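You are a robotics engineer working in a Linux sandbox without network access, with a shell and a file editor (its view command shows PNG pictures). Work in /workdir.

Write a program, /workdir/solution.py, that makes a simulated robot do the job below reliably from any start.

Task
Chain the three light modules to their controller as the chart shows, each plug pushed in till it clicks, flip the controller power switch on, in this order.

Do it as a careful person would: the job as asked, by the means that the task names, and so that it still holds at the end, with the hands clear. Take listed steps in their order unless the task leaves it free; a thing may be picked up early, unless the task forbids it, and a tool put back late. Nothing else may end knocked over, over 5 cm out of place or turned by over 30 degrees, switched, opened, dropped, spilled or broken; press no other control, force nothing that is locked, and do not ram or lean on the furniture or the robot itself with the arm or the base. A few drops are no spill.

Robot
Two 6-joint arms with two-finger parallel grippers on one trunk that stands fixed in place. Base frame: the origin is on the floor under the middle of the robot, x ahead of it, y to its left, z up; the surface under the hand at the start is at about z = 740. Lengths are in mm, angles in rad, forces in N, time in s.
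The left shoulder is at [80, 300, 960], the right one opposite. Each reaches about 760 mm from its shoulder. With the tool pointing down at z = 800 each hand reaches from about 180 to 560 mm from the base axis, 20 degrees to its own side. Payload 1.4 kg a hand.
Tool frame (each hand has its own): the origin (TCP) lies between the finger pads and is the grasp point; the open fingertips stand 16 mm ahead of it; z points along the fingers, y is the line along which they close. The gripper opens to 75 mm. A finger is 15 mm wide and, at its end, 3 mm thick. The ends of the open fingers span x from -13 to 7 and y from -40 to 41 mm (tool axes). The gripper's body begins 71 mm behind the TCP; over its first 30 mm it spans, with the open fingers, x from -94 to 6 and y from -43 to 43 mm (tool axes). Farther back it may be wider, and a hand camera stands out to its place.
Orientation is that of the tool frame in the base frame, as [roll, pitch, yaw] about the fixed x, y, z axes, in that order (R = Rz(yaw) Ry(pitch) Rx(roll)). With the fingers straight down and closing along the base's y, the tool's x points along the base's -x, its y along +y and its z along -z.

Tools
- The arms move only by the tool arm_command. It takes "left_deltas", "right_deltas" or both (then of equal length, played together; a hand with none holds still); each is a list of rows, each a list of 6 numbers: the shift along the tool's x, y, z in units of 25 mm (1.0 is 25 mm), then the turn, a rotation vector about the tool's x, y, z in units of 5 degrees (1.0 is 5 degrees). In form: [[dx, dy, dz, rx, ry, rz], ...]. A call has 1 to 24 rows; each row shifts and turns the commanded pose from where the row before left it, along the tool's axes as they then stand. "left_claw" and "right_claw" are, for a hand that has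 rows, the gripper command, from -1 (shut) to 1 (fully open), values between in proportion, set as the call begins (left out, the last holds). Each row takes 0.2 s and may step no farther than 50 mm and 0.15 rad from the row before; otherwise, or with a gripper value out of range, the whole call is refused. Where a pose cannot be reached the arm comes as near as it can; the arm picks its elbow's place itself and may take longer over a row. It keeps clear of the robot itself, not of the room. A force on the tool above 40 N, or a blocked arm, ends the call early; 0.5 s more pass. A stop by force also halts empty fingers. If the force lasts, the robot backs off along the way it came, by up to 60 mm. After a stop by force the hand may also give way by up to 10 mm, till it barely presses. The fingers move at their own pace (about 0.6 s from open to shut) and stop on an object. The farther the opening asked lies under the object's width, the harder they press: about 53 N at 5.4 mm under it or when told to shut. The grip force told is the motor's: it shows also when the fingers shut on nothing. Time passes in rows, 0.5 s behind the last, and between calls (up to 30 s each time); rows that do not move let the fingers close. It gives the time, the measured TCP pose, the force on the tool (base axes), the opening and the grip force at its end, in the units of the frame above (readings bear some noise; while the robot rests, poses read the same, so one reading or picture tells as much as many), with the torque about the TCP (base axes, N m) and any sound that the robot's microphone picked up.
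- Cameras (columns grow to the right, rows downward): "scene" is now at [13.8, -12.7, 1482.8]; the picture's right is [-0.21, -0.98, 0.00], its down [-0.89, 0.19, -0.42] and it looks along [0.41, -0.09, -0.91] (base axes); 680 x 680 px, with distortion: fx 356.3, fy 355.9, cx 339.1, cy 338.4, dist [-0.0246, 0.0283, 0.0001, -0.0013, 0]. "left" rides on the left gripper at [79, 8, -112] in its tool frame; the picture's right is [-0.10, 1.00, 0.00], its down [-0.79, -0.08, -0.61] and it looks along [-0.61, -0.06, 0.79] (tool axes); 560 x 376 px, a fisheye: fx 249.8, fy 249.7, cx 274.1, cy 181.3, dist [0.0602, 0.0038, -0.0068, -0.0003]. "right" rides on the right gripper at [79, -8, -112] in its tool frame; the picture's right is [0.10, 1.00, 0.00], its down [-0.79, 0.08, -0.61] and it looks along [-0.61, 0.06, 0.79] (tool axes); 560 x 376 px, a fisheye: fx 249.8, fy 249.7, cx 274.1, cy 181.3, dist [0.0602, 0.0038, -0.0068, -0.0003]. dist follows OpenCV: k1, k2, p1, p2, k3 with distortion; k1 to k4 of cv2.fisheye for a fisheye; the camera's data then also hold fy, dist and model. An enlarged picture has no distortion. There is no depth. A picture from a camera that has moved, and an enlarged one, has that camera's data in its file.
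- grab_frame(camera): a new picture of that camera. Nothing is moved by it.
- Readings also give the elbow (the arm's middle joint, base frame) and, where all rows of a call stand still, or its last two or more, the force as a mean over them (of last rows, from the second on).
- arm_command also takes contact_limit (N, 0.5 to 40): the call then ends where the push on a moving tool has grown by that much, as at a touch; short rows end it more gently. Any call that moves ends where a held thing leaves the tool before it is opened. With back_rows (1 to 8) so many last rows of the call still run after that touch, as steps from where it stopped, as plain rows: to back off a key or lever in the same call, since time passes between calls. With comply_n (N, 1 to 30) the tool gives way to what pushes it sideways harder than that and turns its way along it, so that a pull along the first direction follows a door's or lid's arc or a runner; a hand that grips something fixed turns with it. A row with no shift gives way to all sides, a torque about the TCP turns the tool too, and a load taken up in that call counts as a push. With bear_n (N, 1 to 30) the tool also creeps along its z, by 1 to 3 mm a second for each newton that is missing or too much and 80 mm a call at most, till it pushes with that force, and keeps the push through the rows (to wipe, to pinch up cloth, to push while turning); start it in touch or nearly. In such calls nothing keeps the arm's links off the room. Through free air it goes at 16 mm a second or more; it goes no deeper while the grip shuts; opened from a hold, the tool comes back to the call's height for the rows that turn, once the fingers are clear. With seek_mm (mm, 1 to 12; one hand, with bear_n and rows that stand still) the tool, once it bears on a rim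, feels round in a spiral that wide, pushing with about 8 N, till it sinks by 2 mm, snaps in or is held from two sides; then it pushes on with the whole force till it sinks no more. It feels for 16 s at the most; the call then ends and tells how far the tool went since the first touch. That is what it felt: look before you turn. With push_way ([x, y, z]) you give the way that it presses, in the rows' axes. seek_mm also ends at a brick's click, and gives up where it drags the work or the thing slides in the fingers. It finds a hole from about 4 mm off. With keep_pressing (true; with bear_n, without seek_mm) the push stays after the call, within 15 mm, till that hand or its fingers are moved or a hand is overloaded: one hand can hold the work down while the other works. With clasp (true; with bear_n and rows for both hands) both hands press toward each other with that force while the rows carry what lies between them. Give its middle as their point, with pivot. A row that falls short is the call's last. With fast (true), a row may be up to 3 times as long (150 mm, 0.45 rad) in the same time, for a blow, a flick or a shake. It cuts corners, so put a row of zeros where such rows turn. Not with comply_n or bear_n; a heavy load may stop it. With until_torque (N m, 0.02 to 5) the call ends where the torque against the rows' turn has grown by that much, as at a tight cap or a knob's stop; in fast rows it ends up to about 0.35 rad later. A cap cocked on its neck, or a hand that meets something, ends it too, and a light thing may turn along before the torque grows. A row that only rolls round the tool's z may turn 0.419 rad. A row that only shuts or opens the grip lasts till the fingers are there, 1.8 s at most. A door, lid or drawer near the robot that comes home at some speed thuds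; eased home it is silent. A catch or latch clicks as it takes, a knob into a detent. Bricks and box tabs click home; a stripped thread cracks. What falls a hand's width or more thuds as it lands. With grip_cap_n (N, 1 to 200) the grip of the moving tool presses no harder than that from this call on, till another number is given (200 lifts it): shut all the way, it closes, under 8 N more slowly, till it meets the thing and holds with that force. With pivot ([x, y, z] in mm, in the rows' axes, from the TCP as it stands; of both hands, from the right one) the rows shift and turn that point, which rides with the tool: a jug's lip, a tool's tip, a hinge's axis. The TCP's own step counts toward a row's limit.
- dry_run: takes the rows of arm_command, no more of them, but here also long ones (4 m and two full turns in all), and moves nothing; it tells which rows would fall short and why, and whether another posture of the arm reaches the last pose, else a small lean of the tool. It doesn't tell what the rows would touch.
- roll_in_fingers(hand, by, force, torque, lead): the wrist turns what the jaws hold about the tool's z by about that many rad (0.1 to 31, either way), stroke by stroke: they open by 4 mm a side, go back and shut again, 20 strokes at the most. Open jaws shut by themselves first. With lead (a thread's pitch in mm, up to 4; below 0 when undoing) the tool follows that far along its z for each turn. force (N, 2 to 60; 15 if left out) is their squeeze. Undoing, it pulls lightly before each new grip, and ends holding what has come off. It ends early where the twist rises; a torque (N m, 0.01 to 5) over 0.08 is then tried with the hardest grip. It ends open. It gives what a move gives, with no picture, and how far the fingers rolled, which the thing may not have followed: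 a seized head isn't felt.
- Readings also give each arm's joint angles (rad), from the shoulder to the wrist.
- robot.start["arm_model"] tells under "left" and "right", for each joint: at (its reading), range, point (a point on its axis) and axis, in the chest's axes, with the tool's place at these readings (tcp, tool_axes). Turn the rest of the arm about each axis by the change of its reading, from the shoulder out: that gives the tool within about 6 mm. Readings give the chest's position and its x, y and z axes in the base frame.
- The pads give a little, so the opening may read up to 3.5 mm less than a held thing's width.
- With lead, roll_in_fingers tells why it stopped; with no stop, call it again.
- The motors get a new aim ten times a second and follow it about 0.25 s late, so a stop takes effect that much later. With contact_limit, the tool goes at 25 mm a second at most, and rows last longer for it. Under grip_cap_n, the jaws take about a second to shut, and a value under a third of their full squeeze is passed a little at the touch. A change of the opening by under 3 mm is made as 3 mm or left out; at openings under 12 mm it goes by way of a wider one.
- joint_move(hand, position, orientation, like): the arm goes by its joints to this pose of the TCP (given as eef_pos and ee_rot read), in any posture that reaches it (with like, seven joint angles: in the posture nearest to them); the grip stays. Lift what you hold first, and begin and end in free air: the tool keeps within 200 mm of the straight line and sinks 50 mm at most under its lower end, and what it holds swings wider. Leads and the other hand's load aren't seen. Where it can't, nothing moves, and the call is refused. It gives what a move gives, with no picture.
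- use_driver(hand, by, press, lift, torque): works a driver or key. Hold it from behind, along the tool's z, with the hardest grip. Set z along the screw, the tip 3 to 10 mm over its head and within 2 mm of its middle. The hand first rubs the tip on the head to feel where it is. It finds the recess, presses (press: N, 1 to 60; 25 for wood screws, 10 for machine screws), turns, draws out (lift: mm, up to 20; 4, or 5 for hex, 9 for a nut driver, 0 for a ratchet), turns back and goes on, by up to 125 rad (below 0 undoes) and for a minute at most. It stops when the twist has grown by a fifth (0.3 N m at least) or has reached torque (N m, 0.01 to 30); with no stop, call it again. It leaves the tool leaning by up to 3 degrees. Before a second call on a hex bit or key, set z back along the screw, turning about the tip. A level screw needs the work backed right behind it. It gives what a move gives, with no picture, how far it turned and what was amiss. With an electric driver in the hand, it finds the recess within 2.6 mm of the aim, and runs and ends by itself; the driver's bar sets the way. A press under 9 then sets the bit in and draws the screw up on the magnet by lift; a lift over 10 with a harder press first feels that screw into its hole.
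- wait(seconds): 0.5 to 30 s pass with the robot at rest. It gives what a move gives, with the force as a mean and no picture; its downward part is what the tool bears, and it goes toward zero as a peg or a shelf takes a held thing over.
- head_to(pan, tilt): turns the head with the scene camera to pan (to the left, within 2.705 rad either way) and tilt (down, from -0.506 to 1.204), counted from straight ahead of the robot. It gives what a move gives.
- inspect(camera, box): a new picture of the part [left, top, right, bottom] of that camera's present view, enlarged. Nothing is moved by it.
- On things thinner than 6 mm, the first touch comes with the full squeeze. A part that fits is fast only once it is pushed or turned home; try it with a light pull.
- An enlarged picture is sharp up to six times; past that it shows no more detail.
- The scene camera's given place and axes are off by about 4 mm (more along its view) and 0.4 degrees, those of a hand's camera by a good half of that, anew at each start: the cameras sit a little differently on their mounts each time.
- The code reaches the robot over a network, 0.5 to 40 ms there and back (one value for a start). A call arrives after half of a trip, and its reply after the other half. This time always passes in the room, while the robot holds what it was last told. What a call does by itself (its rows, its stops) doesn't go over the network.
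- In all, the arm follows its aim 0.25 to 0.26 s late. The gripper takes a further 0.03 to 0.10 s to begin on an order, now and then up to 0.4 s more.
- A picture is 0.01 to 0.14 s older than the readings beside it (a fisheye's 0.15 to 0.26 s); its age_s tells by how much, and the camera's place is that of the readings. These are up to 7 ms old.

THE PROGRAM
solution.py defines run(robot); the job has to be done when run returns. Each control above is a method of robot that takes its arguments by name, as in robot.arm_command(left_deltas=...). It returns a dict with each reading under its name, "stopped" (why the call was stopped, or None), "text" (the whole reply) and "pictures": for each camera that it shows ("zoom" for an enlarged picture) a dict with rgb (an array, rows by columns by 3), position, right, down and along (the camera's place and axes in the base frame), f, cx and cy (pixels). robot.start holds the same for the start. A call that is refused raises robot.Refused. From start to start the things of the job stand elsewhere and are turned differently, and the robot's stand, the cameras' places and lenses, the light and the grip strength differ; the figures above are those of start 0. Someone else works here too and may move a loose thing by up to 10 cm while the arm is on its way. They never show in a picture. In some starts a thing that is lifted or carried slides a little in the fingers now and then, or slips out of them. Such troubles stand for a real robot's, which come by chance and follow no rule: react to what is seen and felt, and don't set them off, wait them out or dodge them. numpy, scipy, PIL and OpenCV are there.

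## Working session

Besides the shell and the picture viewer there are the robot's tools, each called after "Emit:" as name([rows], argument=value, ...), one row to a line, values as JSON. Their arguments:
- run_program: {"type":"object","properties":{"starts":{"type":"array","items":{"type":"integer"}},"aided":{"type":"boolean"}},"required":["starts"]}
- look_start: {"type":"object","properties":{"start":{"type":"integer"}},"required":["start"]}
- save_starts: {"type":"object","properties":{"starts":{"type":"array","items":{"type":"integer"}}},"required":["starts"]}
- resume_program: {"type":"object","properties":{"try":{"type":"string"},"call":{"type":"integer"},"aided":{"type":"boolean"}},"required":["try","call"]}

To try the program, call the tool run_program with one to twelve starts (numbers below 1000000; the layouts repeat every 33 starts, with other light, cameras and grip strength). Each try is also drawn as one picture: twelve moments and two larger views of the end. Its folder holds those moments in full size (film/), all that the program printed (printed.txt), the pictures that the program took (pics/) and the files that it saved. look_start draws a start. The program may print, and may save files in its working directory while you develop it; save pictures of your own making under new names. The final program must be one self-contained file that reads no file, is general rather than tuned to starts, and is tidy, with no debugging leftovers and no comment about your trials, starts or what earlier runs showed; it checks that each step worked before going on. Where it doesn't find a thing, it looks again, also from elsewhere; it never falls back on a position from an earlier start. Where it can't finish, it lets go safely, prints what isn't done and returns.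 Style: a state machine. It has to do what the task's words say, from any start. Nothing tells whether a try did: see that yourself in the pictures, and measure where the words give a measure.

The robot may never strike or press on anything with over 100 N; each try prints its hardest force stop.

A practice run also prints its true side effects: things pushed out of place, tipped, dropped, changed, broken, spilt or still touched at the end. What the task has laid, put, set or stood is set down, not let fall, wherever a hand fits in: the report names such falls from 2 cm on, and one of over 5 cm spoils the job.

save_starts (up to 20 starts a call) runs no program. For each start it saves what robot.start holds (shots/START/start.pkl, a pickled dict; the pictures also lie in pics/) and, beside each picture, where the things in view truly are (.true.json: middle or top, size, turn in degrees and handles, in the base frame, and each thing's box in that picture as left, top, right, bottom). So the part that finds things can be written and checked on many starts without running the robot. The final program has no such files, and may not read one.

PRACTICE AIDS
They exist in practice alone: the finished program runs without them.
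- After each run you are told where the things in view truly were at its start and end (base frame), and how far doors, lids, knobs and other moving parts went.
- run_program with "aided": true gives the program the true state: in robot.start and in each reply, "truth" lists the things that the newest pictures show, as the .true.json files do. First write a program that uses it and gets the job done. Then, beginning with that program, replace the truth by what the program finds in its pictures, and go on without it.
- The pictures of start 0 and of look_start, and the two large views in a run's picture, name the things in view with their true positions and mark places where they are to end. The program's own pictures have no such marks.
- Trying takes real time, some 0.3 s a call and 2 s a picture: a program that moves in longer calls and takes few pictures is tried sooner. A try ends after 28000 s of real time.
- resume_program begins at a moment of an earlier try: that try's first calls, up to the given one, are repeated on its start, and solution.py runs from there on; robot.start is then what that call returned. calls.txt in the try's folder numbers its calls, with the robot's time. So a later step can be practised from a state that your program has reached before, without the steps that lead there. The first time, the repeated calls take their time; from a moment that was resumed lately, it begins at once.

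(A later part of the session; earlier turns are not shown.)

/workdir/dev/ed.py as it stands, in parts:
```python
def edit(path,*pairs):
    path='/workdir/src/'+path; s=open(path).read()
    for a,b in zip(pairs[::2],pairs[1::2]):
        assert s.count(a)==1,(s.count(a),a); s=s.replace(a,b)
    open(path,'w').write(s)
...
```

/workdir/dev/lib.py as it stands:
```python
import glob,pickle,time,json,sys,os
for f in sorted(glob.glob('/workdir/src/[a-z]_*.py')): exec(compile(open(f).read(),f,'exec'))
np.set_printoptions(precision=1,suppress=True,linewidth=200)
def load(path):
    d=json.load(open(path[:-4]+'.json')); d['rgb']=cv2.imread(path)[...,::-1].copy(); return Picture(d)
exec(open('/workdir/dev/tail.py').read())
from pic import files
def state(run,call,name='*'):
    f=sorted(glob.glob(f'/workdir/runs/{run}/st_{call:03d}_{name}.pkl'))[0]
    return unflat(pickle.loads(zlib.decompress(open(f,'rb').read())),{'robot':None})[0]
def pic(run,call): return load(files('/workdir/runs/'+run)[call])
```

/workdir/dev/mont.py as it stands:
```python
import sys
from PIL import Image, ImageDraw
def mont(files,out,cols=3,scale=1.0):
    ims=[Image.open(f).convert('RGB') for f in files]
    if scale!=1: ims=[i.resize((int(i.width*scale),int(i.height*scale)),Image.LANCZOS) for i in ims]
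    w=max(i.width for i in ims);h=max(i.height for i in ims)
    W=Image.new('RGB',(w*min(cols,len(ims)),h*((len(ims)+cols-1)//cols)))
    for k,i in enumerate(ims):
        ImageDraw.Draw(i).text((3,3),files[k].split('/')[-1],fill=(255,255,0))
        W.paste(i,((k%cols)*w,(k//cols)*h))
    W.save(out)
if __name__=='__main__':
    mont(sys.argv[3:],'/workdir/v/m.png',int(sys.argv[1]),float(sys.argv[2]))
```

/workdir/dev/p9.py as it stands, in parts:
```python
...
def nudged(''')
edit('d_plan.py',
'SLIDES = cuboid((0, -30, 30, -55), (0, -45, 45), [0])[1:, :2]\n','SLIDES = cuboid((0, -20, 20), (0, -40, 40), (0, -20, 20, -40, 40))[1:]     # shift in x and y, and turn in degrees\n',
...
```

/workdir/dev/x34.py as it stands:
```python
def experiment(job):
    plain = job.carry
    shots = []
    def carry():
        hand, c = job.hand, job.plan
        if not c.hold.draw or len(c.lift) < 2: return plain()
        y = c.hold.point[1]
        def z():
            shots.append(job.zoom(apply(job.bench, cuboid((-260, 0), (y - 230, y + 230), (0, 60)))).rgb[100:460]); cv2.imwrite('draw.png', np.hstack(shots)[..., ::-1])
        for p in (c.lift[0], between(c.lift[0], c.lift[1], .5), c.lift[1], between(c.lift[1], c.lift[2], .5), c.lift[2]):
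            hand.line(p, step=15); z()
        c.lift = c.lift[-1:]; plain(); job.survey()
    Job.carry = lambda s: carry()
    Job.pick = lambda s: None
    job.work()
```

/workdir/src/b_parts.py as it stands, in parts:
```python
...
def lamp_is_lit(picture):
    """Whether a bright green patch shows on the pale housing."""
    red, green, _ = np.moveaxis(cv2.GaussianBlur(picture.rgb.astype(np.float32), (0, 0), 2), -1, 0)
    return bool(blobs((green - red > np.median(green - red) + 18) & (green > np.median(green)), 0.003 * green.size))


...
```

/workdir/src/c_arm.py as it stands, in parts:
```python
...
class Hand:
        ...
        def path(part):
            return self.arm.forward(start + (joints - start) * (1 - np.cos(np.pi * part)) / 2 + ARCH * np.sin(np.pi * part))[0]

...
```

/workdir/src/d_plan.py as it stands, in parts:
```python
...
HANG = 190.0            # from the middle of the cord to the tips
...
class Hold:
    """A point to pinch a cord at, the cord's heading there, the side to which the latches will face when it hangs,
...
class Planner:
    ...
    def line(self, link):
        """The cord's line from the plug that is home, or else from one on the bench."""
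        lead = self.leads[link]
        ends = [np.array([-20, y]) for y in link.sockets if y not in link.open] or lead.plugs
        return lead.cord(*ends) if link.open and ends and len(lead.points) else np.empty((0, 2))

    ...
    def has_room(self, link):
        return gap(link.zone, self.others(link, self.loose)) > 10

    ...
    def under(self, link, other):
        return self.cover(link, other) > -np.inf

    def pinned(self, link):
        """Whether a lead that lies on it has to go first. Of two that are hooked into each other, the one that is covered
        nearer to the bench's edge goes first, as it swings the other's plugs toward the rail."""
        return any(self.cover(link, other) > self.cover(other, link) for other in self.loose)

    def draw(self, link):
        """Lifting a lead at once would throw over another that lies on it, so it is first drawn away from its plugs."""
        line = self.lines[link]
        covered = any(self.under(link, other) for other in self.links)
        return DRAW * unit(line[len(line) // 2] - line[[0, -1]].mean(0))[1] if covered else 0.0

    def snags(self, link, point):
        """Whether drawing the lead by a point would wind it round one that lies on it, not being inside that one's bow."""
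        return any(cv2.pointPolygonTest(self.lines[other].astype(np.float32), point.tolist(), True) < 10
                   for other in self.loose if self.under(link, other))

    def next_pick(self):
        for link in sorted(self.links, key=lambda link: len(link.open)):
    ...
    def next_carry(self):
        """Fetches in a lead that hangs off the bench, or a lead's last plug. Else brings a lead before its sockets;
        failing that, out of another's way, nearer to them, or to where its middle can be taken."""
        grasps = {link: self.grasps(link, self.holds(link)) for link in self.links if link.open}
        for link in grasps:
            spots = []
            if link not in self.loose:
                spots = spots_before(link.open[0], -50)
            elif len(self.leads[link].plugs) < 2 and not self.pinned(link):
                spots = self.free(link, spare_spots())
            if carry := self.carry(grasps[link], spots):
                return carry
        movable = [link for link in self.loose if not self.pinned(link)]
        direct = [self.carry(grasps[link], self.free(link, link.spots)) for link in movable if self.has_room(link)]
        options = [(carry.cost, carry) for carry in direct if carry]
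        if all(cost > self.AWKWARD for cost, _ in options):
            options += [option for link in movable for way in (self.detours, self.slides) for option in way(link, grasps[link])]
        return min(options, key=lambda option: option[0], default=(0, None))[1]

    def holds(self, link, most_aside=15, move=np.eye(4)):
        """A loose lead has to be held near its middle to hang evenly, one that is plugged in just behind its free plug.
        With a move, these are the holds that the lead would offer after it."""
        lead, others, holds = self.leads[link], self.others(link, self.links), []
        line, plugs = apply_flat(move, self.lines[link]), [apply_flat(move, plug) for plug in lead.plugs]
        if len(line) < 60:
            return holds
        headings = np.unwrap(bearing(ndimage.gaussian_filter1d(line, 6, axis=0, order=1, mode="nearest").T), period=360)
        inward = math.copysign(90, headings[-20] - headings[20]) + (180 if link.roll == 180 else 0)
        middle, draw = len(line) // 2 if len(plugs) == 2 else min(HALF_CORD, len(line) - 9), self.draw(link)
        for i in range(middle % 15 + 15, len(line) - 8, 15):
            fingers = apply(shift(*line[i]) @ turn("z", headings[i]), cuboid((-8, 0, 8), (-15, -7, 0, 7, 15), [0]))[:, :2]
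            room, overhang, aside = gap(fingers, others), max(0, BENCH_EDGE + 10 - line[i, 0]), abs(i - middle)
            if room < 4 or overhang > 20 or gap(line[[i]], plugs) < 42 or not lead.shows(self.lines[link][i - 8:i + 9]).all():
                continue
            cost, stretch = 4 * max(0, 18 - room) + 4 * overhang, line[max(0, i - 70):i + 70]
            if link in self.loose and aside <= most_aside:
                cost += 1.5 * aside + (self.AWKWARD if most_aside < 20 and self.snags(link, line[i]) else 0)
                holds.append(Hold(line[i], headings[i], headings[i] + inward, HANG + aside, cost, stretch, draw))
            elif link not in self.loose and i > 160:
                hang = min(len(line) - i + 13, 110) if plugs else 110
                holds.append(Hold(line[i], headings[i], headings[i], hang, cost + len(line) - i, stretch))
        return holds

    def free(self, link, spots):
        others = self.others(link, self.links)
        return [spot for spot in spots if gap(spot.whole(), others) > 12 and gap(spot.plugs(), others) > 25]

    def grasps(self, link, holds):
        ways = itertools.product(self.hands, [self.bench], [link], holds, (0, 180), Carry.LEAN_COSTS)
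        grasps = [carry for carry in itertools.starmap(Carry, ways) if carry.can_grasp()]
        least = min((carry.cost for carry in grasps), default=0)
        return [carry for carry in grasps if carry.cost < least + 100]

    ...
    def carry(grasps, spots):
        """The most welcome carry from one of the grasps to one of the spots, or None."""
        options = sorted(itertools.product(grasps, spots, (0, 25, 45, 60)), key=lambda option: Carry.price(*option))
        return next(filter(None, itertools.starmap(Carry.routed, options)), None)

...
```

View /workdir/v/m.png

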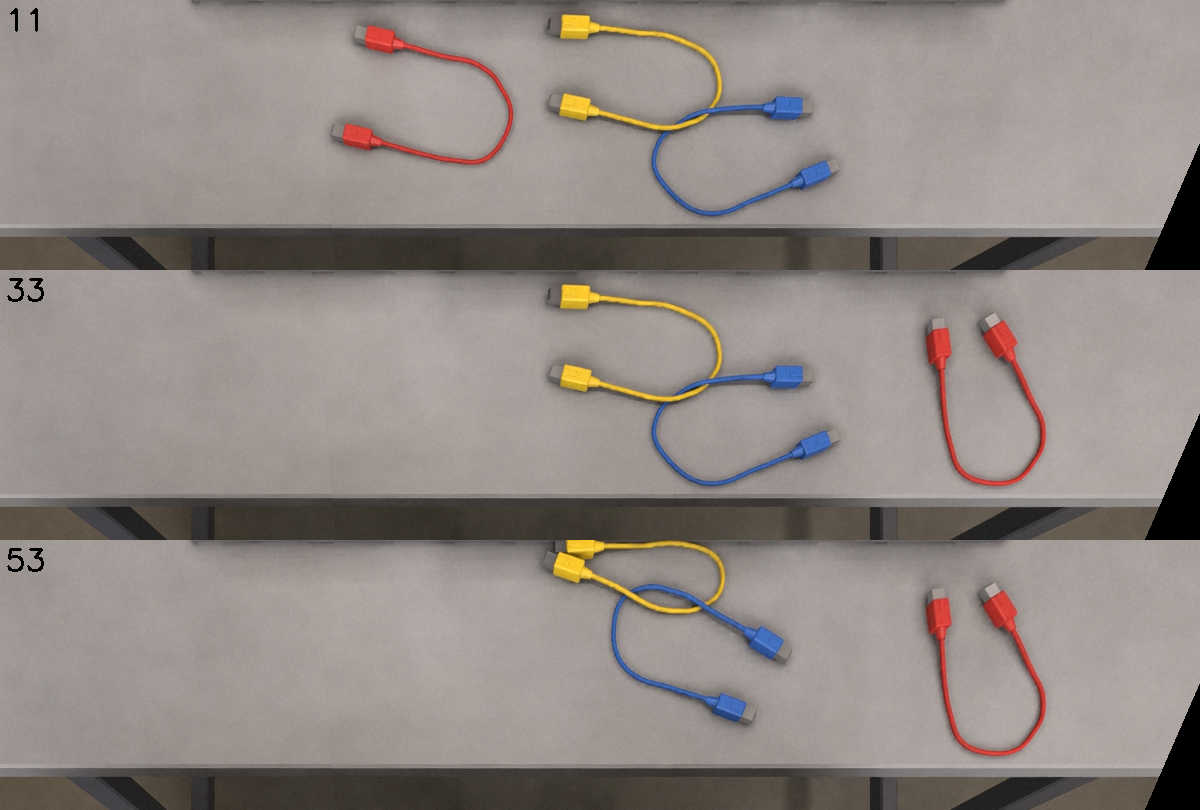

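```bash
cd /workdir/dev && cat top.py; python3 - <<'E'
import cv2,numpy as np
rows=[]
for r,idx in (('036_start145',(0,1,2,3,4)),('035_start147',(0,1,2)),('037_start149',(0,1,2)),('037_start163',(0,1,2))):
    t=cv2.imread('/workdir/runs/%s/top.png'%r); n=t.shape[0]//270
    ims=[t[270*i:270*i+270,250:1000] for i in range(n)]
    print(r,n)
    rows+= [cv2.putText(im.copy(),r[4:]+' %d'%i,(5,20),0,.6,(0,0,0),2) for i,im in enumerate(ims)]
if len(rows)%2: rows.append(rows[-1]*0)
m=np.vstack([np.hstack(rows[i:i+2]) for i in range(0,len(rows),2)])
cv2.imwrite('/workdir/v/m.png',cv2.resize(m,None,fx=.75,fy=.75,interpolation=cv2.INTER_AREA))
E
grep -h "draw" ../runs/036_start145/printed.txt ../runs/035_start147/printed.txt ../runs/037_start149/printed.txt ../runs/037_start163/printed.txt | cut -c1-200
```

```text
"""python3 dev/top.py RUN i j k.. : survey top views (by index) -> v/m.png"""
import sys,cv2,numpy as np
ims=[]
for a in sys.argv[1:]:
    if '_' in a: im=cv2.imread(f'/workdir/runs/{a}/top.png'); continue
    i=int(a); ims.append(im[i*270:(i+1)*270])
cv2.imwrite('/workdir/v/m.png',np.vstack(ims))
036_start145 5
035_start147 4
037_start149 3
037_start163 3
   red right at [ -92.3 -138. ] draw 0 facing 90 hang 205 lean 10 bank 25 cost 45 -> [ -17. -720.] 0
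   yellow right at [-209.8 -297.1] draw -107 facing 47 hang 190 lean 0 bank 0 cost 17 -> [ 46.2 -60.6] 1019
   yellow right at [-188.1 -343.9] draw -128 facing 44 hang 220 lean 0 bank 0 cost 63 -> [ 20. -40.] 999
   yellow right at [-128.5 -399.8] draw -129 facing 98 hang 205 lean 10 bank 25 cost 90 -> [-44.  -57.5] 30
   red right at [ -76.1 -145.5] draw 0 facing 81 hang 205 lean 22 bank 0 cost 77 -> [ -17. -615.] 0
   yellow right at [-169.9 -328.1] draw -127 facing 42 hang 220 lean 0 bank 0 cost 59 -> [  0. -40.] 999
   yellow right at [-131.7 -378.8] draw -128 facing 97 hang 205 lean 10 bank 25 cost 117 -> [-44.  -57.5] 30
   red right at [-144.8 -182.9] draw 0 facing 85 hang 190 lean 0 bank 25 cost 34 -> [ -17. -650.] 0
   blue right at [-140.4 -305. ] draw 123 facing -61 hang 190 lean 10 bank 0 cost 44 -> [ -17. -475.] 0
   red right at [-114.4  -13.8] draw 0 facing 70 hang 205 lean -22 bank 25 cost 70 -> [ -17. -615.] 0
   blue right at [-132.3 -273. ] draw 129 facing -78 hang 190 lean 10 bank 25 cost 22 -> [ -17. -440.] 0
```

View /workdir/v/m.png

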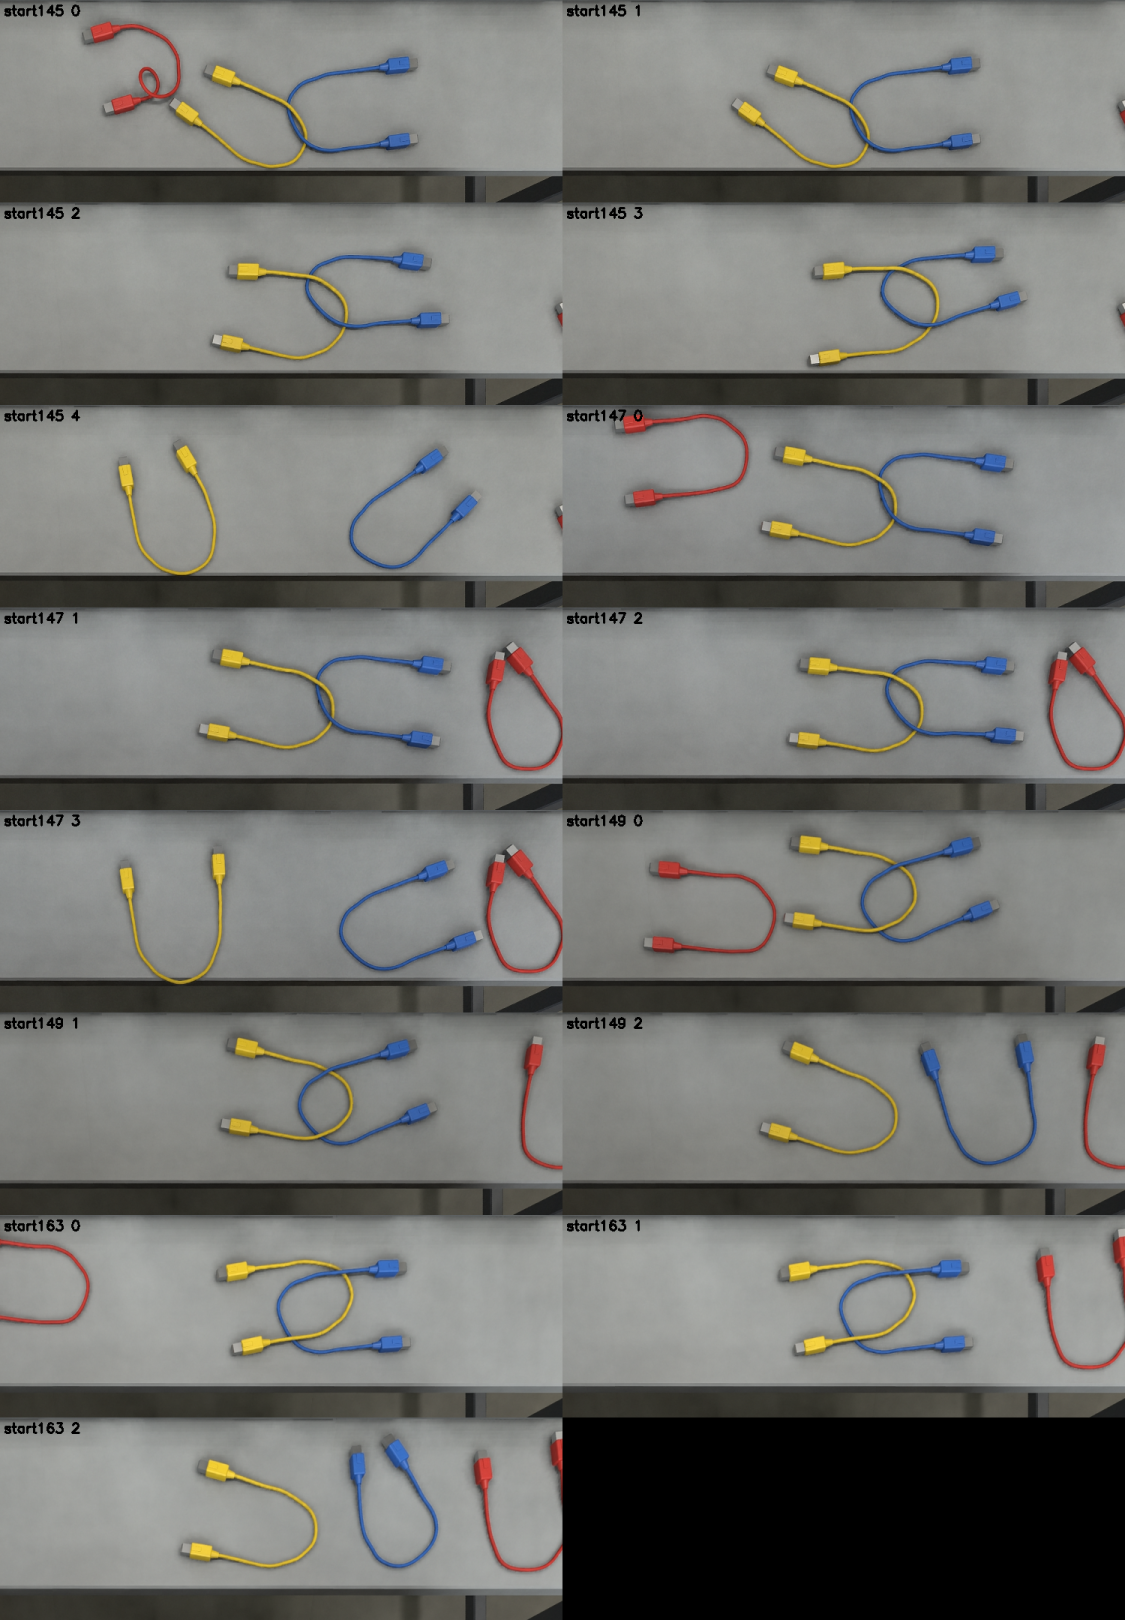

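```bash
cd /workdir && (cat dev/x34.py; echo "Planner.snags = lambda *a: False") > dev/x38.py && ./mk exp dev/x38.py
```

```text
1486 solution.py
```

Emit:
run_program(starts=[219,252,211,244], aided=true)

```text
start 219: the program ran to its end; ended at 98 s after 65 calls; force stops 0; side effects: none; picture: runs/038_start219/film.png
truly, at the start (base frame, mm): yellow patch lead middle [476.0, -207.0, 745.0]; yellow plug middle [447.0, -114.0, 748.0], turned -14.0 degrees; yellow plug middle [527.0, -114.0, 747.0], turned -2.0 degrees; blue patch lead middle [392.0, -251.0, 744.0]; blue plug middle [445.0, -328.0, 748.0], turned -180.0 degrees; blue plug middle [379.0, -355.0, 747.0], turned -158.0 degrees; red patch lead middle [445.0, 0.0, 743.0]; red plug middle [417.0, 103.0, 747.0], turned -13.0 degrees; red plug middle [515.0, 80.0, 747.0], turned -13.0 degrees; controller power switch middle [605.0, 170.0, 819.0], turned to -7.0 degrees (shut -7.0, open 7.0)
truly, at the end (base frame, mm): yellow patch lead middle [443.0, -75.0, 748.0]; yellow plug middle [528.0, -46.0, 748.0], turned 130.0 degrees; yellow plug middle [523.0, -82.0, 748.0], turned 62.0 degrees; blue patch lead middle [406.0, -372.0, 743.0]; blue plug middle [508.0, -355.0, 747.0], turned -108.0 degrees; blue plug middle [487.0, -428.0, 747.0], turned -93.0 degrees; red patch lead middle [397.0, -546.0, 743.0]; red plug middle [481.0, -470.0, 747.0], turned -77.0 degrees; red plug middle [496.0, -593.0, 747.0], turned -84.0 degrees; controller power switch middle [605.0, 170.0, 819.0], turned to -7.0 degrees (shut -7.0, open 7.0)
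truly, parts that move: controller power switch turns from -7 (shut) to 7 (open) degrees: -7 at the start, -7 to -7 on the way, -7 at the end

start 252: the program ran to its end; ended at 96 s after 65 calls; force stops 0; side effects: none; picture: runs/038_start252/film.png
truly, at the start (base frame, mm): yellow patch lead middle [476.0, -207.0, 745.0]; yellow plug middle [447.0, -114.0, 748.0], turned -14.0 degrees; yellow plug middle [527.0, -114.0, 747.0], turned -2.0 degrees; blue patch lead middle [392.0, -251.0, 744.0]; blue plug middle [445.0, -328.0, 748.0], turned -180.0 degrees; blue plug middle [379.0, -355.0, 747.0], turned -158.0 degrees; red patch lead middle [445.0, 0.0, 743.0]; red plug middle [417.0, 103.0, 747.0], turned -13.0 degrees; red plug middle [515.0, 80.0, 747.0], turned -13.0 degrees; controller power switch middle [605.0, 170.0, 819.0], turned to -7.0 degrees (shut -7.0, open 7.0)
truly, at the end (base frame, mm): yellow patch lead middle [441.0, -45.0, 746.0]; yellow plug middle [524.0, -42.0, 748.0], turned 115.0 degrees; yellow plug middle [520.0, -80.0, 749.0], turned 45.0 degrees; blue patch lead middle [402.0, -418.0, 743.0]; blue plug middle [504.0, -392.0, 747.0], turned -104.0 degrees; blue plug middle [484.0, -482.0, 747.0], turned -98.0 degrees; red patch lead middle [400.0, -552.0, 743.0]; red plug middle [491.0, -502.0, 747.0], turned -93.0 degrees; red plug middle [495.0, -596.0, 747.0], turned -84.0 degrees; controller power switch middle [605.0, 170.0, 819.0], turned to -7.0 degrees (shut -7.0, open 7.0)
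truly, parts that move: controller power switch turns from -7 (shut) to 7 (open) degrees: -7 at the start, -7 to -7 on the way, -7 at the end

start 211: the program ran to its end; ended at 99 s after 67 calls; force stops 0; side effects: none; picture: runs/038_start211/film.png
truly, at the start (base frame, mm): yellow patch lead middle [329.0, -143.0, 744.0]; yellow plug middle [353.0, -39.0, 747.0], turned -36.0 degrees; yellow plug middle [403.0, -87.0, 747.0], turned -21.0 degrees; blue patch lead middle [358.0, -229.0, 744.0]; blue plug middle [417.0, -321.0, 747.0], turned -175.0 degrees; blue plug middle [315.0, -322.0, 747.0], turned -173.0 degrees; red patch lead middle [413.0, 2.0, 749.0]; red plug middle [364.0, 47.0, 747.0], turned 16.0 degrees; red plug middle [460.0, 74.0, 747.0], turned 16.0 degrees; controller power switch middle [555.0, 170.0, 819.0], turned to -7.0 degrees (shut -7.0, open 7.0)
truly, at the end (base frame, mm): yellow patch lead middle [336.0, 58.0, 743.0]; yellow plug middle [396.0, 153.0, 747.0], turned -62.0 degrees; yellow plug middle [447.0, 36.0, 747.0], turned -72.0 degrees; blue patch lead middle [356.0, -276.0, 743.0]; blue plug middle [430.0, -348.0, 747.0], turned -163.0 degrees; blue plug middle [348.0, -380.0, 747.0], turned -157.0 degrees; red patch lead middle [317.0, -494.0, 749.0]; red plug middle [359.0, -446.0, 747.0], turned -67.0 degrees; red plug middle [386.0, -504.0, 747.0], turned -42.0 degrees; controller power switch middle [555.0, 170.0, 819.0], turned to -7.0 degrees (shut -7.0, open 7.0)
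truly, parts that move: controller power switch turns from -7 (shut) to 7 (open) degrees: -7 at the start, -7 to -7 on the way, -7 at the end

start 244: the program ran to its end; ended at 99 s after 67 calls; force stops 0; side effects: none; picture: runs/038_start244/film.png
truly, at the start (base frame, mm): yellow patch lead middle [329.0, -143.0, 744.0]; yellow plug middle [353.0, -39.0, 747.0], turned -36.0 degrees; yellow plug middle [403.0, -87.0, 747.0], turned -21.0 degrees; blue patch lead middle [358.0, -229.0, 744.0]; blue plug middle [417.0, -321.0, 747.0], turned -175.0 degrees; blue plug middle [315.0, -322.0, 747.0], turned -173.0 degrees; red patch lead middle [413.0, 2.0, 749.0]; red plug middle [364.0, 47.0, 747.0], turned 16.0 degrees; red plug middle [460.0, 74.0, 747.0], turned 16.0 degrees; controller power switch middle [555.0, 170.0, 819.0], turned to -7.0 degrees (shut -7.0, open 7.0)
truly, at the end (base frame, mm): yellow patch lead middle [333.0, 57.0, 743.0]; yellow plug middle [398.0, 138.0, 747.0], turned -74.0 degrees; yellow plug middle [443.0, 39.0, 747.0], turned -71.0 degrees; blue patch lead middle [339.0, -275.0, 743.0]; blue plug middle [417.0, -333.0, 747.0], turned -153.0 degrees; blue plug middle [385.0, -353.0, 747.0], turned -121.0 degrees; red patch lead middle [316.0, -429.0, 749.0]; red plug middle [358.0, -375.0, 747.0], turned -64.0 degrees; red plug middle [384.0, -465.0, 747.0], turned -61.0 degrees; controller power switch middle [555.0, 170.0, 819.0], turned to -7.0 degrees (shut -7.0, open 7.0)
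truly, parts that move: controller power switch turns from -7 (shut) to 7 (open) degrees: -7 at the start, -7 to -7 on the way, -7 at the end
```

```bash
cd /workdir/dev && python3 - <<'E'
import cv2,numpy as np
rows=[]
for r in ('038_start219','038_start252','038_start211','038_start244'):
    d=cv2.imread('/workdir/runs/%s/draw.png'%r); t=cv2.imread('/workdir/runs/%s/top.png'%r)[-270:,200:1000]
    d=cv2.resize(d,(1400,int(d.shape[0]*1400/d.shape[1])),interpolation=cv2.INTER_AREA)
    t=cv2.resize(t,(int(800*d.shape[0]/270),d.shape[0]),interpolation=cv2.INTER_AREA)
    rows.append(np.hstack([d,t]))
w=min(r.shape[1] for r in rows)
cv2.imwrite('/workdir/v/m.png',np.vstack([r[:,:w] for r in rows]))
E
grep -h "draw" ../runs/038_start*/printed.txt | cut -c1-200
```

```text
   red right at [ -92.2 -138.8] draw 0 facing 93 hang 205 lean 10 bank 25 cost 45 -> [ -17. -615.] 0
   yellow right at [-218.5 -285.1] draw -107 facing 22 hang 205 lean 0 bank 45 cost 46 -> [-17.  -57.5] 0
   red right at [-124.8 -159.9] draw 0 facing 76 hang 190 lean 0 bank 25 cost 7 -> [ -17. -650.] 0
   blue right at [-179.3 -309.9] draw 125 facing -59 hang 190 lean 10 bank 25 cost 22 -> [ -17. -475.] 0
   red right at [ -92.5 -138. ] draw 0 facing 90 hang 205 lean 10 bank 25 cost 45 -> [ -17. -545.] 0
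   yellow right at [-218.4 -285.3] draw -107 facing 23 hang 205 lean 0 bank 45 cost 45 -> [-17.  -57.5] 0
   red right at [-124.5 -159.9] draw 0 facing 76 hang 190 lean 0 bank 25 cost 7 -> [ -17. -650.] 0
   blue right at [-178.8 -310.3] draw 125 facing -59 hang 190 lean 10 bank 25 cost 22 -> [ -17. -510.] 0
```

View /workdir/v/m.png

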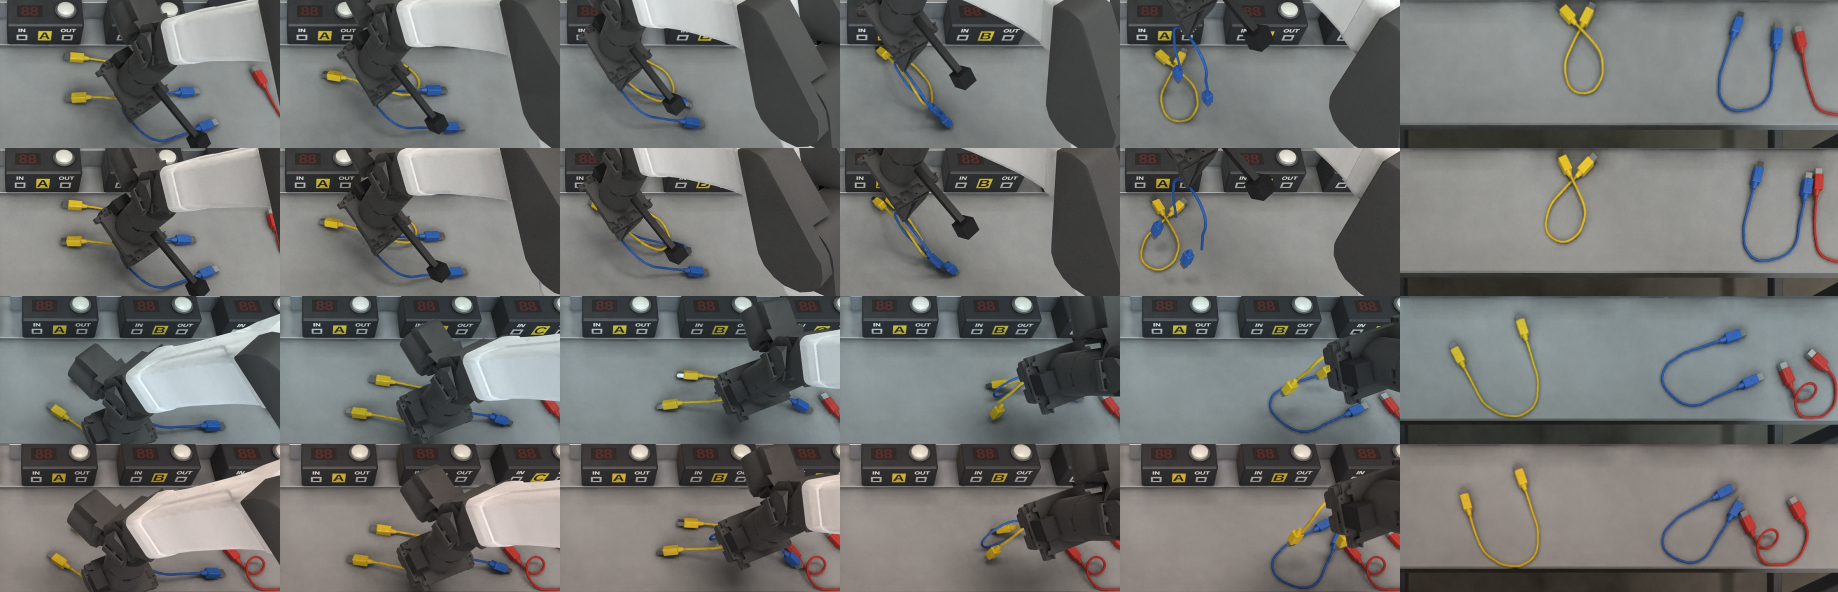

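```bash
cd /workdir && cat dev/ed.py && grep -l "not where it was" runs/*/printed.txt; grep -h -E "^[a-z]+: " runs/03[13]*/printed.txt | sort | uniq -c
cd dev && python3 - <<'E'
from ed import *
edit('d_plan.py','''    def snags(self, link, point):
        """Whether drawing the lead by a point would wind it round one that lies on it, not being inside that one's bow."""
        return any(cv2.pointPolygonTest(self.lines[other].astype(np.float32), point.tolist(), True) < 10
                   for other in self.loose if self.under(link, other))

''','',
'''                cost += 1.5 * aside + (self.AWKWARD if most_aside < 20 and self.snags(link, line[i]) else 0)
                holds.append(Hold(line[i], headings[i], headings[i] + inward, HANG + aside, cost, stretch, draw))
''','''                holds.append(Hold(line[i], headings[i], headings[i] + inward, HANG + aside, cost + 1.5 * aside, stretch, draw))
''',
'''        movable = [link for link in self.loose if not self.pinned(link)]
        direct = [self.carry(grasps[link], self.free(link, link.spots)) for link in movable if self.has_room(link)]
        options = [(carry.cost, carry) for carry in direct if carry]
        if all(cost > self.AWKWARD for cost, _ in options):
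            options += [option for link in movable for way in (self.detours, self.slides) for option in way(link, grasps[link])]
        return min(options, key=lambda option: option[0], default=(0, None))[1]
''','''        uppermost = {link: grasps[link] for link in self.loose if not self.pinned(link)}
        return self.best_move(uppermost) or self.best_move({link: grasps[link] for link in self.loose if self.pinned(link)})

    def best_move(self, grasps):
        direct = [self.carry(grasps[link], self.free(link, link.spots)) for link in grasps if self.has_room(link)]
        options = [(carry.cost, carry) for carry in direct if carry]
        if all(cost > self.AWKWARD for cost, _ in options):
            options += [option for link in grasps for way in (self.detours, self.slides) for option in way(link, grasps[link])]
        return min(options, key=lambda option: option[0], default=(0, None))[1]
''')
E
cd .. && ./mk && ls runs/038_start219/*.pkl | tail -4; cat dev/o15.py | head -30
```

```text
def edit(path,*pairs):
    path='/workdir/src/'+path; s=open(path).read()
    for a,b in zip(pairs[::2],pairs[1::2]):
        assert s.count(a)==1,(s.count(a),a); s=s.replace(a,b)
    open(path,'w').write(s)
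def method(path,name,text):
    import re
    path='/workdir/src/'+path; s=open(path).read()
    m=list(re.finditer(r'^    def %s\(.*?(?=^    def |^    @|^\n\n\S|\Z)'%name,s,re.S|re.M)); assert len(m)==1,(name,len(m)); m=m[0]
    tail='\n' if s[m.end():].startswith('    ') else ''
    open(path,'w').write(s[:m.start()]+text.strip('\n')+'\n'+tail+s[m.end():])
runs/026_start2/printed.txt
runs/035_start163/printed.txt
      1 carry: the cord slipped out of the fingers
      1 pick: the plug does not lie latch up
     24 survey: no lead can be taken as they lie
1467 solution.py
runs/038_start219/st_020_CARRY.pkl
runs/038_start219/st_029_SURVEY.pkl
runs/038_start219/st_033_PINCH.pkl
runs/038_start219/st_042_CARRY.pkl
"""cord lines in all recorded top views"""
exec(open('lib.py').read())
from multiprocessing import Pool
def views(run):
    im=cv2.imread(f'/workdir/runs/{run}/top.png')[...,::-1]
    for i in range(im.shape[0]//270):
        v=object.__new__(TopView); v.rgb=im[i*270:(i+1)*270][::-1,::-1].copy(); v.corner=np.array([-270,350-v.rgb.shape[1]],float); yield i,v
def one(run):
    out=[];seen=set()
    for i,v in views(run):
        for c in COLOURS:
            l=Lead(v,c); key=(c,tuple((np.array(l.plugs)[:,:2]//4).ravel())) if len(l.plugs)==2 else None
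            if key and key not in seen:
                seen.add(key); line=l.cord(*l.plugs); im=None
                if len(line)<335 or run in ("033_start112",) and c=="blue":
                    im=v.rgb.copy()
                    for p in (line[::4]-v.corner).astype(int): cv2.circle(im,(int(p[1]),int(p[0])),1,(255,255,255),-1)
                    p=(line[len(line)//2]-v.corner).astype(int); cv2.circle(im,(int(p[1]),int(p[0])),4,(0,255,0),1)
                    y=int(np.clip(line[:,1].mean()-v.corner[1],150,im.shape[1]-150)); im=im[:,y-150:y+150][::-1,::-1,::-1].copy()
                    cv2.putText(im,f'{run} {i} {len(line)}',(3,262),0,.5,(255,255,255),1)
                out.append((len(line),im))
    return out
if __name__=='__main__':
    runs=[os.path.basename(os.path.dirname(f)) for f in sorted(glob.glob('/workdir/runs/0[23][136789]_*/top.png')) if cv2.imread(f).shape[1]==1200]
    with Pool(2) as p: R=sum(p.map(one,runs),[])
    print(len(R),np.percentile([r[0] for r in R],[0,5,25,50,75,95,100]))
    ims=[r[1] for r in R if r[1] is not None][:30]; ims+=[ims[0]*0]*(-len(ims)%6)
    cv2.imwrite('/workdir/v/m.png',np.vstack([np.hstack(ims[i:i+6]) for i in range(0,len(ims),6)]))
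```

```bash
cd /workdir && ./mk resume 038_start219 42
```

```text
runs/038_start219/st_042_CARRY.pkl
1468 solution.py
```

Emit:
resume_program(try="038_start219", call=42)

```text
start 219: the program ran to its end; ended at 621 s after 413 calls; force stops 0; side effects: none; picture: runs/039_start219/film.png
truly, at the start (base frame, mm): yellow patch lead middle [476.0, -207.0, 745.0]; yellow plug middle [447.0, -114.0, 748.0], turned -14.0 degrees; yellow plug middle [527.0, -114.0, 747.0], turned -2.0 degrees; blue patch lead middle [392.0, -251.0, 744.0]; blue plug middle [445.0, -328.0, 748.0], turned -180.0 degrees; blue plug middle [379.0, -355.0, 747.0], turned -158.0 degrees; red patch lead middle [445.0, 0.0, 743.0]; red plug middle [417.0, 103.0, 747.0], turned -13.0 degrees; red plug middle [515.0, 80.0, 747.0], turned -13.0 degrees; controller power switch middle [605.0, 170.0, 819.0], turned to -7.0 degrees (shut -7.0, open 7.0)
truly, at the end (base frame, mm): yellow patch lead middle [451.0, 52.0, 762.0]; yellow plug middle [542.0, 110.0, 776.0], turned -90.0 degrees; yellow plug middle [542.0, -5.0, 776.0], turned -89.0 degrees; blue patch lead middle [451.0, -150.0, 761.0]; blue plug middle [542.0, -95.0, 776.0], turned -90.0 degrees; blue plug middle [542.0, -205.0, 776.0], turned -90.0 degrees; red patch lead middle [451.0, -350.0, 761.0]; red plug middle [542.0, -295.0, 776.0], turned -90.0 degrees; red plug middle [542.0, -405.0, 776.0], turned -90.0 degrees; controller power switch middle [605.0, 170.0, 819.0], turned to 7.0 degrees (shut -7.0, open 7.0)
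truly, parts that move: controller power switch turns from -7 (shut) to 7 (open) degrees: -7 at the start, -7 to 7 on the way, 7 at the end
```

```bash
cd /workdir && python3 dev/sum.py 039; cat dev/sum.py; cd dev; python3 top.py 039_start219 0 1 2 3
```

```text
039_start219 yL~ yR-115 <<pick: the plug does not lie latch up>> @83 bR~ bR-205(7) bR-315(7) rR~ rR-515(6) rR-405(7) yL~ yL0(7) yR-115(8) SW P10 P18 P28 P28 P38
"""python3 dev/sum.py NNN: compact digest of a batch"""
import sys,glob,re
for d in sorted(glob.glob('/workdir/runs/%s_start*'%sys.argv[1]),key=lambda d:int(d.split('start')[-1])):
    out=[];n=0;p=0;mins=1;pitch=0
    for l in open(d+'/printed.txt'):
        l=l.rstrip()
        if not l: continue
        m=re.match(r'\s+(yellow|red|blue) (left|right) (at|to) ?(-?\d+)?',l)
        if m:
            if n: out[-1]+='(%d)'%n
            n=0; out.append(m[1][0]+m[2][0].upper()+(m[4] if m[3]=='to' else '~')+('!stick' if 'STICK' in l else ''))
        elif l.startswith('   tip'): n+=1
        elif l.startswith('   press'): out.append('P'+l.split()[1])
        elif l.startswith('SWITCH'):
            if n: out[-1]+='(%d)'%n
            n=0; out.append('SW')
        elif l.startswith('RECOVER'): out.append('@'+l.split()[1])
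        elif not l.startswith(('  ','SURVEY','ORIENT')): out.append('<<'+l[:150]+'>>')
        if 'heard' in l and not re.search('heard: (snap|click)$',l): out.append('['+l[l.index('heard'):][7:40]+']')
    print(d.split('/')[-1],' '.join(out))
```

View /workdir/v/m.png

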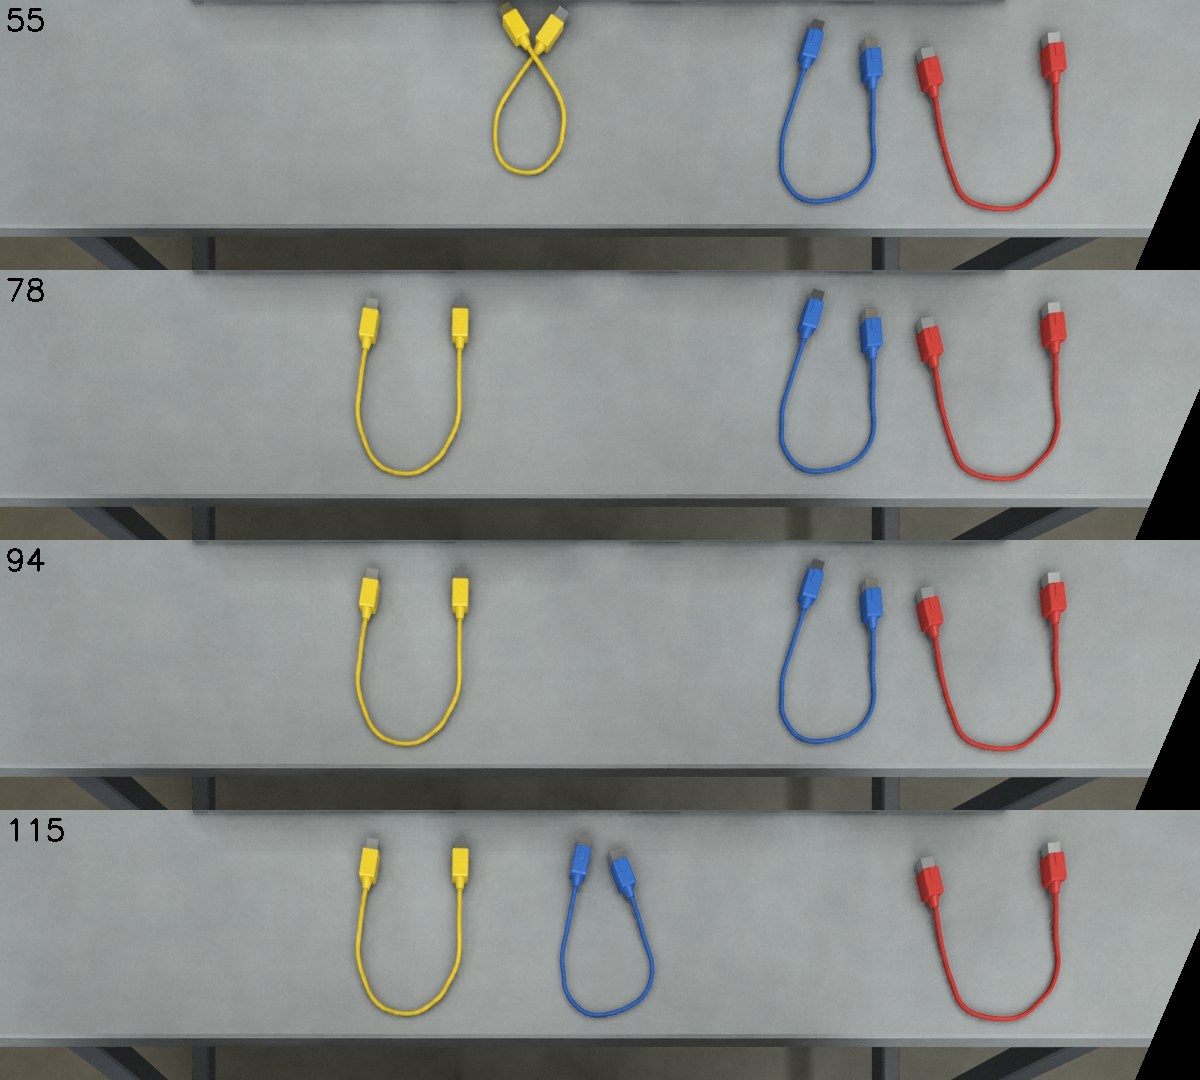

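```bash
cd /workdir && sed -n '/^SWITCH/,$p' runs/039_start219/printed.txt | cut -c1-160; python3 dev/sum.py 031 | grep -o "SW.*"; python3 dev/sum.py 033 | grep -o "SW.*"; tail -50 runs/039_start219/calls.txt | cut -c1-200 | tail -14; ls runs/039_start219/pics | tail -8
```

```text
SWITCH 412
   rocker 36 [-1.1  0.7  4.6  3.2 -0.6 -2.6] 1.0 | #415 op0.0  
   rocker 36 [-2.1 -1.8  4.7  2.9 -0.9 -2.8] 0.98 | #417 op0.0  
   touch | #418 op0.0  
   press 10 | #419 op0.0  
   rocker 36 [-0.8 -0.8  4.8  2.9 -0.7 -2.8] 1.0 | #423 op0.0  
   rocker 36 [-0.9  0.5  5.   2.9 -0.9 -2.6] 0.97 | #425 op0.0  
   touch | #426 op0.0  
   press 18 | #427 op0.0  heard: click
   rocker 36 [-0.5  1.7  1.8  2.4 -2.2 -3.7] 0.57 | #431 op0.0  
   rocker 36 [-2.   1.1  2.2  3.1 -2.7 -1.9] 0.56 | #433 op0.0  
   touch | #434 op0.0  
   press 28 | #435 op0.0 stopped in row 10 (left hand): the arm was blocked (han 
   rocker 36 [-2.3 -1.   4.4  2.7 -6.4 -2.6] 0.58 | #439 op0.0  
   rocker 36 [ -0.7  -2.    5.6   2.6 -13.1  -3.2] 0.77 | #441 op0.0  
   touch | #442 op0.0  
   press 28 | #443 op0.0 stopped in row 8 (left hand): the arm was blocked (hand 
   rocker 36 [  0.2  -1.1   5.4   2.8 -13.7  -3. ] 0.97 | #447 op0.0  
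   rocker 36 [ -0.5  -1.3   4.9   2.7 -13.3  -3. ] 0.95 | #449 op0.0  
   touch | #450 op0.0  
   press 38 | #451 op0.0 stopped in row 9 (left hand): the arm was blocked (hand 
                                                                                                                                                                
SW P10 P18
SW P10
SW P10
SW P10 P18
SW P10 P18
SW P10 P18 P28
SW P10
SW P10
SW P10
SW P10
SW P10
442 601.0 s arm_command
443 603.1 s arm_command
444 604.8 s arm_command
445 604.9 s inspect
446 607.0 s arm_command
447 607.1 s inspect
448 608.9 s arm_command
449 608.9 s inspect
450 611.1 s arm_command
451 613.2 s arm_command
452 615.0 s arm_command
453 615.0 s inspect
454 616.4 s arm_command
455 621.4 s arm_command
491_zoom.json
491_zoom.png
493_zoom.json
493_zoom.png
495_zoom.json
495_zoom.png
499_zoom.json
499_zoom.png
```

```bash
cd /workdir && cat dev/pic.py; cat dev/lib.py; ls runs/039_start219/pics/*.png | tail -16
```

```text
"""python3 dev/pic.py run cols scale call... -> v/m.png"""
import sys,glob,os
def files(run):
    calls=[int(l.split()[0]) for l in open(run+'/calls.txt') if 'inspect' in l]
    fs=sorted(glob.glob(run+'/pics/*_zoom.png'),key=lambda f:int(os.path.basename(f).split('_')[0]))
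    return dict(zip(calls[len(calls)-len(fs):],fs))
if __name__=='__main__':
    from mont import mont
    run='/workdir/runs/'+sys.argv[1]; F=files(run)
    mont([F[int(c)] for c in sys.argv[4:]],'/workdir/v/m.png',int(sys.argv[2]),float(sys.argv[3]))
import glob,pickle,time,json,sys,os
for f in sorted(glob.glob('/workdir/src/[a-z]_*.py')): exec(compile(open(f).read(),f,'exec'))
np.set_printoptions(precision=1,suppress=True,linewidth=200)
def load(path):
    d=json.load(open(path[:-4]+'.json')); d['rgb']=cv2.imread(path)[...,::-1].copy(); return Picture(d)
exec(open('/workdir/dev/tail.py').read())
from pic import files
def state(run,call,name='*'):
    f=sorted(glob.glob(f'/workdir/runs/{run}/st_{call:03d}_{name}.pkl'))[0]
    return unflat(pickle.loads(zlib.decompress(open(f,'rb').read())),{'robot':None})[0]
def pic(run,call): return load(files('/workdir/runs/'+run)[call])
runs/039_start219/pics/456_zoom.png
runs/039_start219/pics/460_zoom.png
runs/039_start219/pics/462_zoom.png
runs/039_start219/pics/466_zoom.png
runs/039_start219/pics/468_zoom.png
runs/039_start219/pics/470_zoom.png
runs/039_start219/pics/474_zoom.png
runs/039_start219/pics/476_zoom.png
runs/039_start219/pics/478_zoom.png
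runs/039_start219/pics/482_zoom.png
runs/039_start219/pics/485_zoom.png
runs/039_start219/pics/487_zoom.png
runs/039_start219/pics/491_zoom.png
runs/039_start219/pics/493_zoom.png
runs/039_start219/pics/495_zoom.png
runs/039_start219/pics/499_zoom.png
```

```bash
cd /workdir/dev && python3 - <<'E'
exec(open('lib.py').read())
from mont import mont
P='/workdir/runs/039_start219/pics/%d_zoom.png'
fs=[P%i for i in (466,474,482,491,499)]
# last lamp picture of earlier runs
for d in sorted(glob.glob('/workdir/runs/03[13]_start*')):
    if 'SWITCH' in open(d+'/printed.txt').read(): fs.append(sorted(glob.glob(d+'/pics/*_zoom.png'),key=lambda f:int(os.path.basename(f).split('_')[0]))[-1])
for f in fs:
    p=load(f); r,g,b=np.moveaxis(cv2.GaussianBlur(p.rgb.astype(np.float32),(0,0),2),-1,0); e=g-r-np.median(g-r)
    m=e>0.6*e.max(); print(f[14:40],lamp_is_lit(p),'max %.0f'%e.max(),np.median(p.rgb[m],0),np.median(p.rgb.reshape(-1,3),0),'%.3f'%m.mean())
mont(fs,'/workdir/v/m.png',6,0.4)
E
```

```text
039_start219/pics/466_zoom False max 22 [67. 77. 64.] [217. 211. 196.] 0.037
039_start219/pics/474_zoom False max 46 [ 86. 119.  79.] [222. 217. 201.] 0.009
039_start219/pics/482_zoom False max 46 [ 79. 112.  73.] [218. 213. 197.] 0.007
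039_start219/pics/491_zoom False max 45 [ 81. 114.  75.] [220. 215. 199.] 0.008
039_start219/pics/499_zoom True max 45 [ 80. 111.  74.] [215. 209. 194.] 0.008
031_start100/pics/396_zoom True max 50 [218. 255. 241.] [179. 180. 169.] 0.049
031_start102/pics/382_zoom True max 46 [ 92. 120.  83.] [203. 198. 179.] 0.008
031_start104/pics/409_zoom True max 40 [194. 225. 201.] [161. 158. 147.] 0.053
031_start122/pics/389_zoom True max 48 [207. 240. 206.] [174. 165. 149.] 0.051
031_start123/pics/393_zoom True max 42 [200. 231. 211.] [173. 170. 156.] 0.052
031_start127/pics/587_zoom True max 49 [221. 254. 236.] [186. 187. 174.] 0.053
031_start128/pics/391_zoom True max 43 [ 74. 111.  74.] [203. 208. 194.] 0.007
033_start103/pics/439_zoom True max 43 [190. 225. 198.] [164. 163. 147.] 0.049
033_start108/pics/426_zoom True max 44 [196. 235. 212.] [166. 168. 156.] 0.050
033_start110/pics/379_zoom True max 54 [221. 255. 222.] [186. 180. 162.] 0.050
033_start138/pics/471_zoom True max 33 [189. 221. 205.] [155. 161. 153.] 0.053
```

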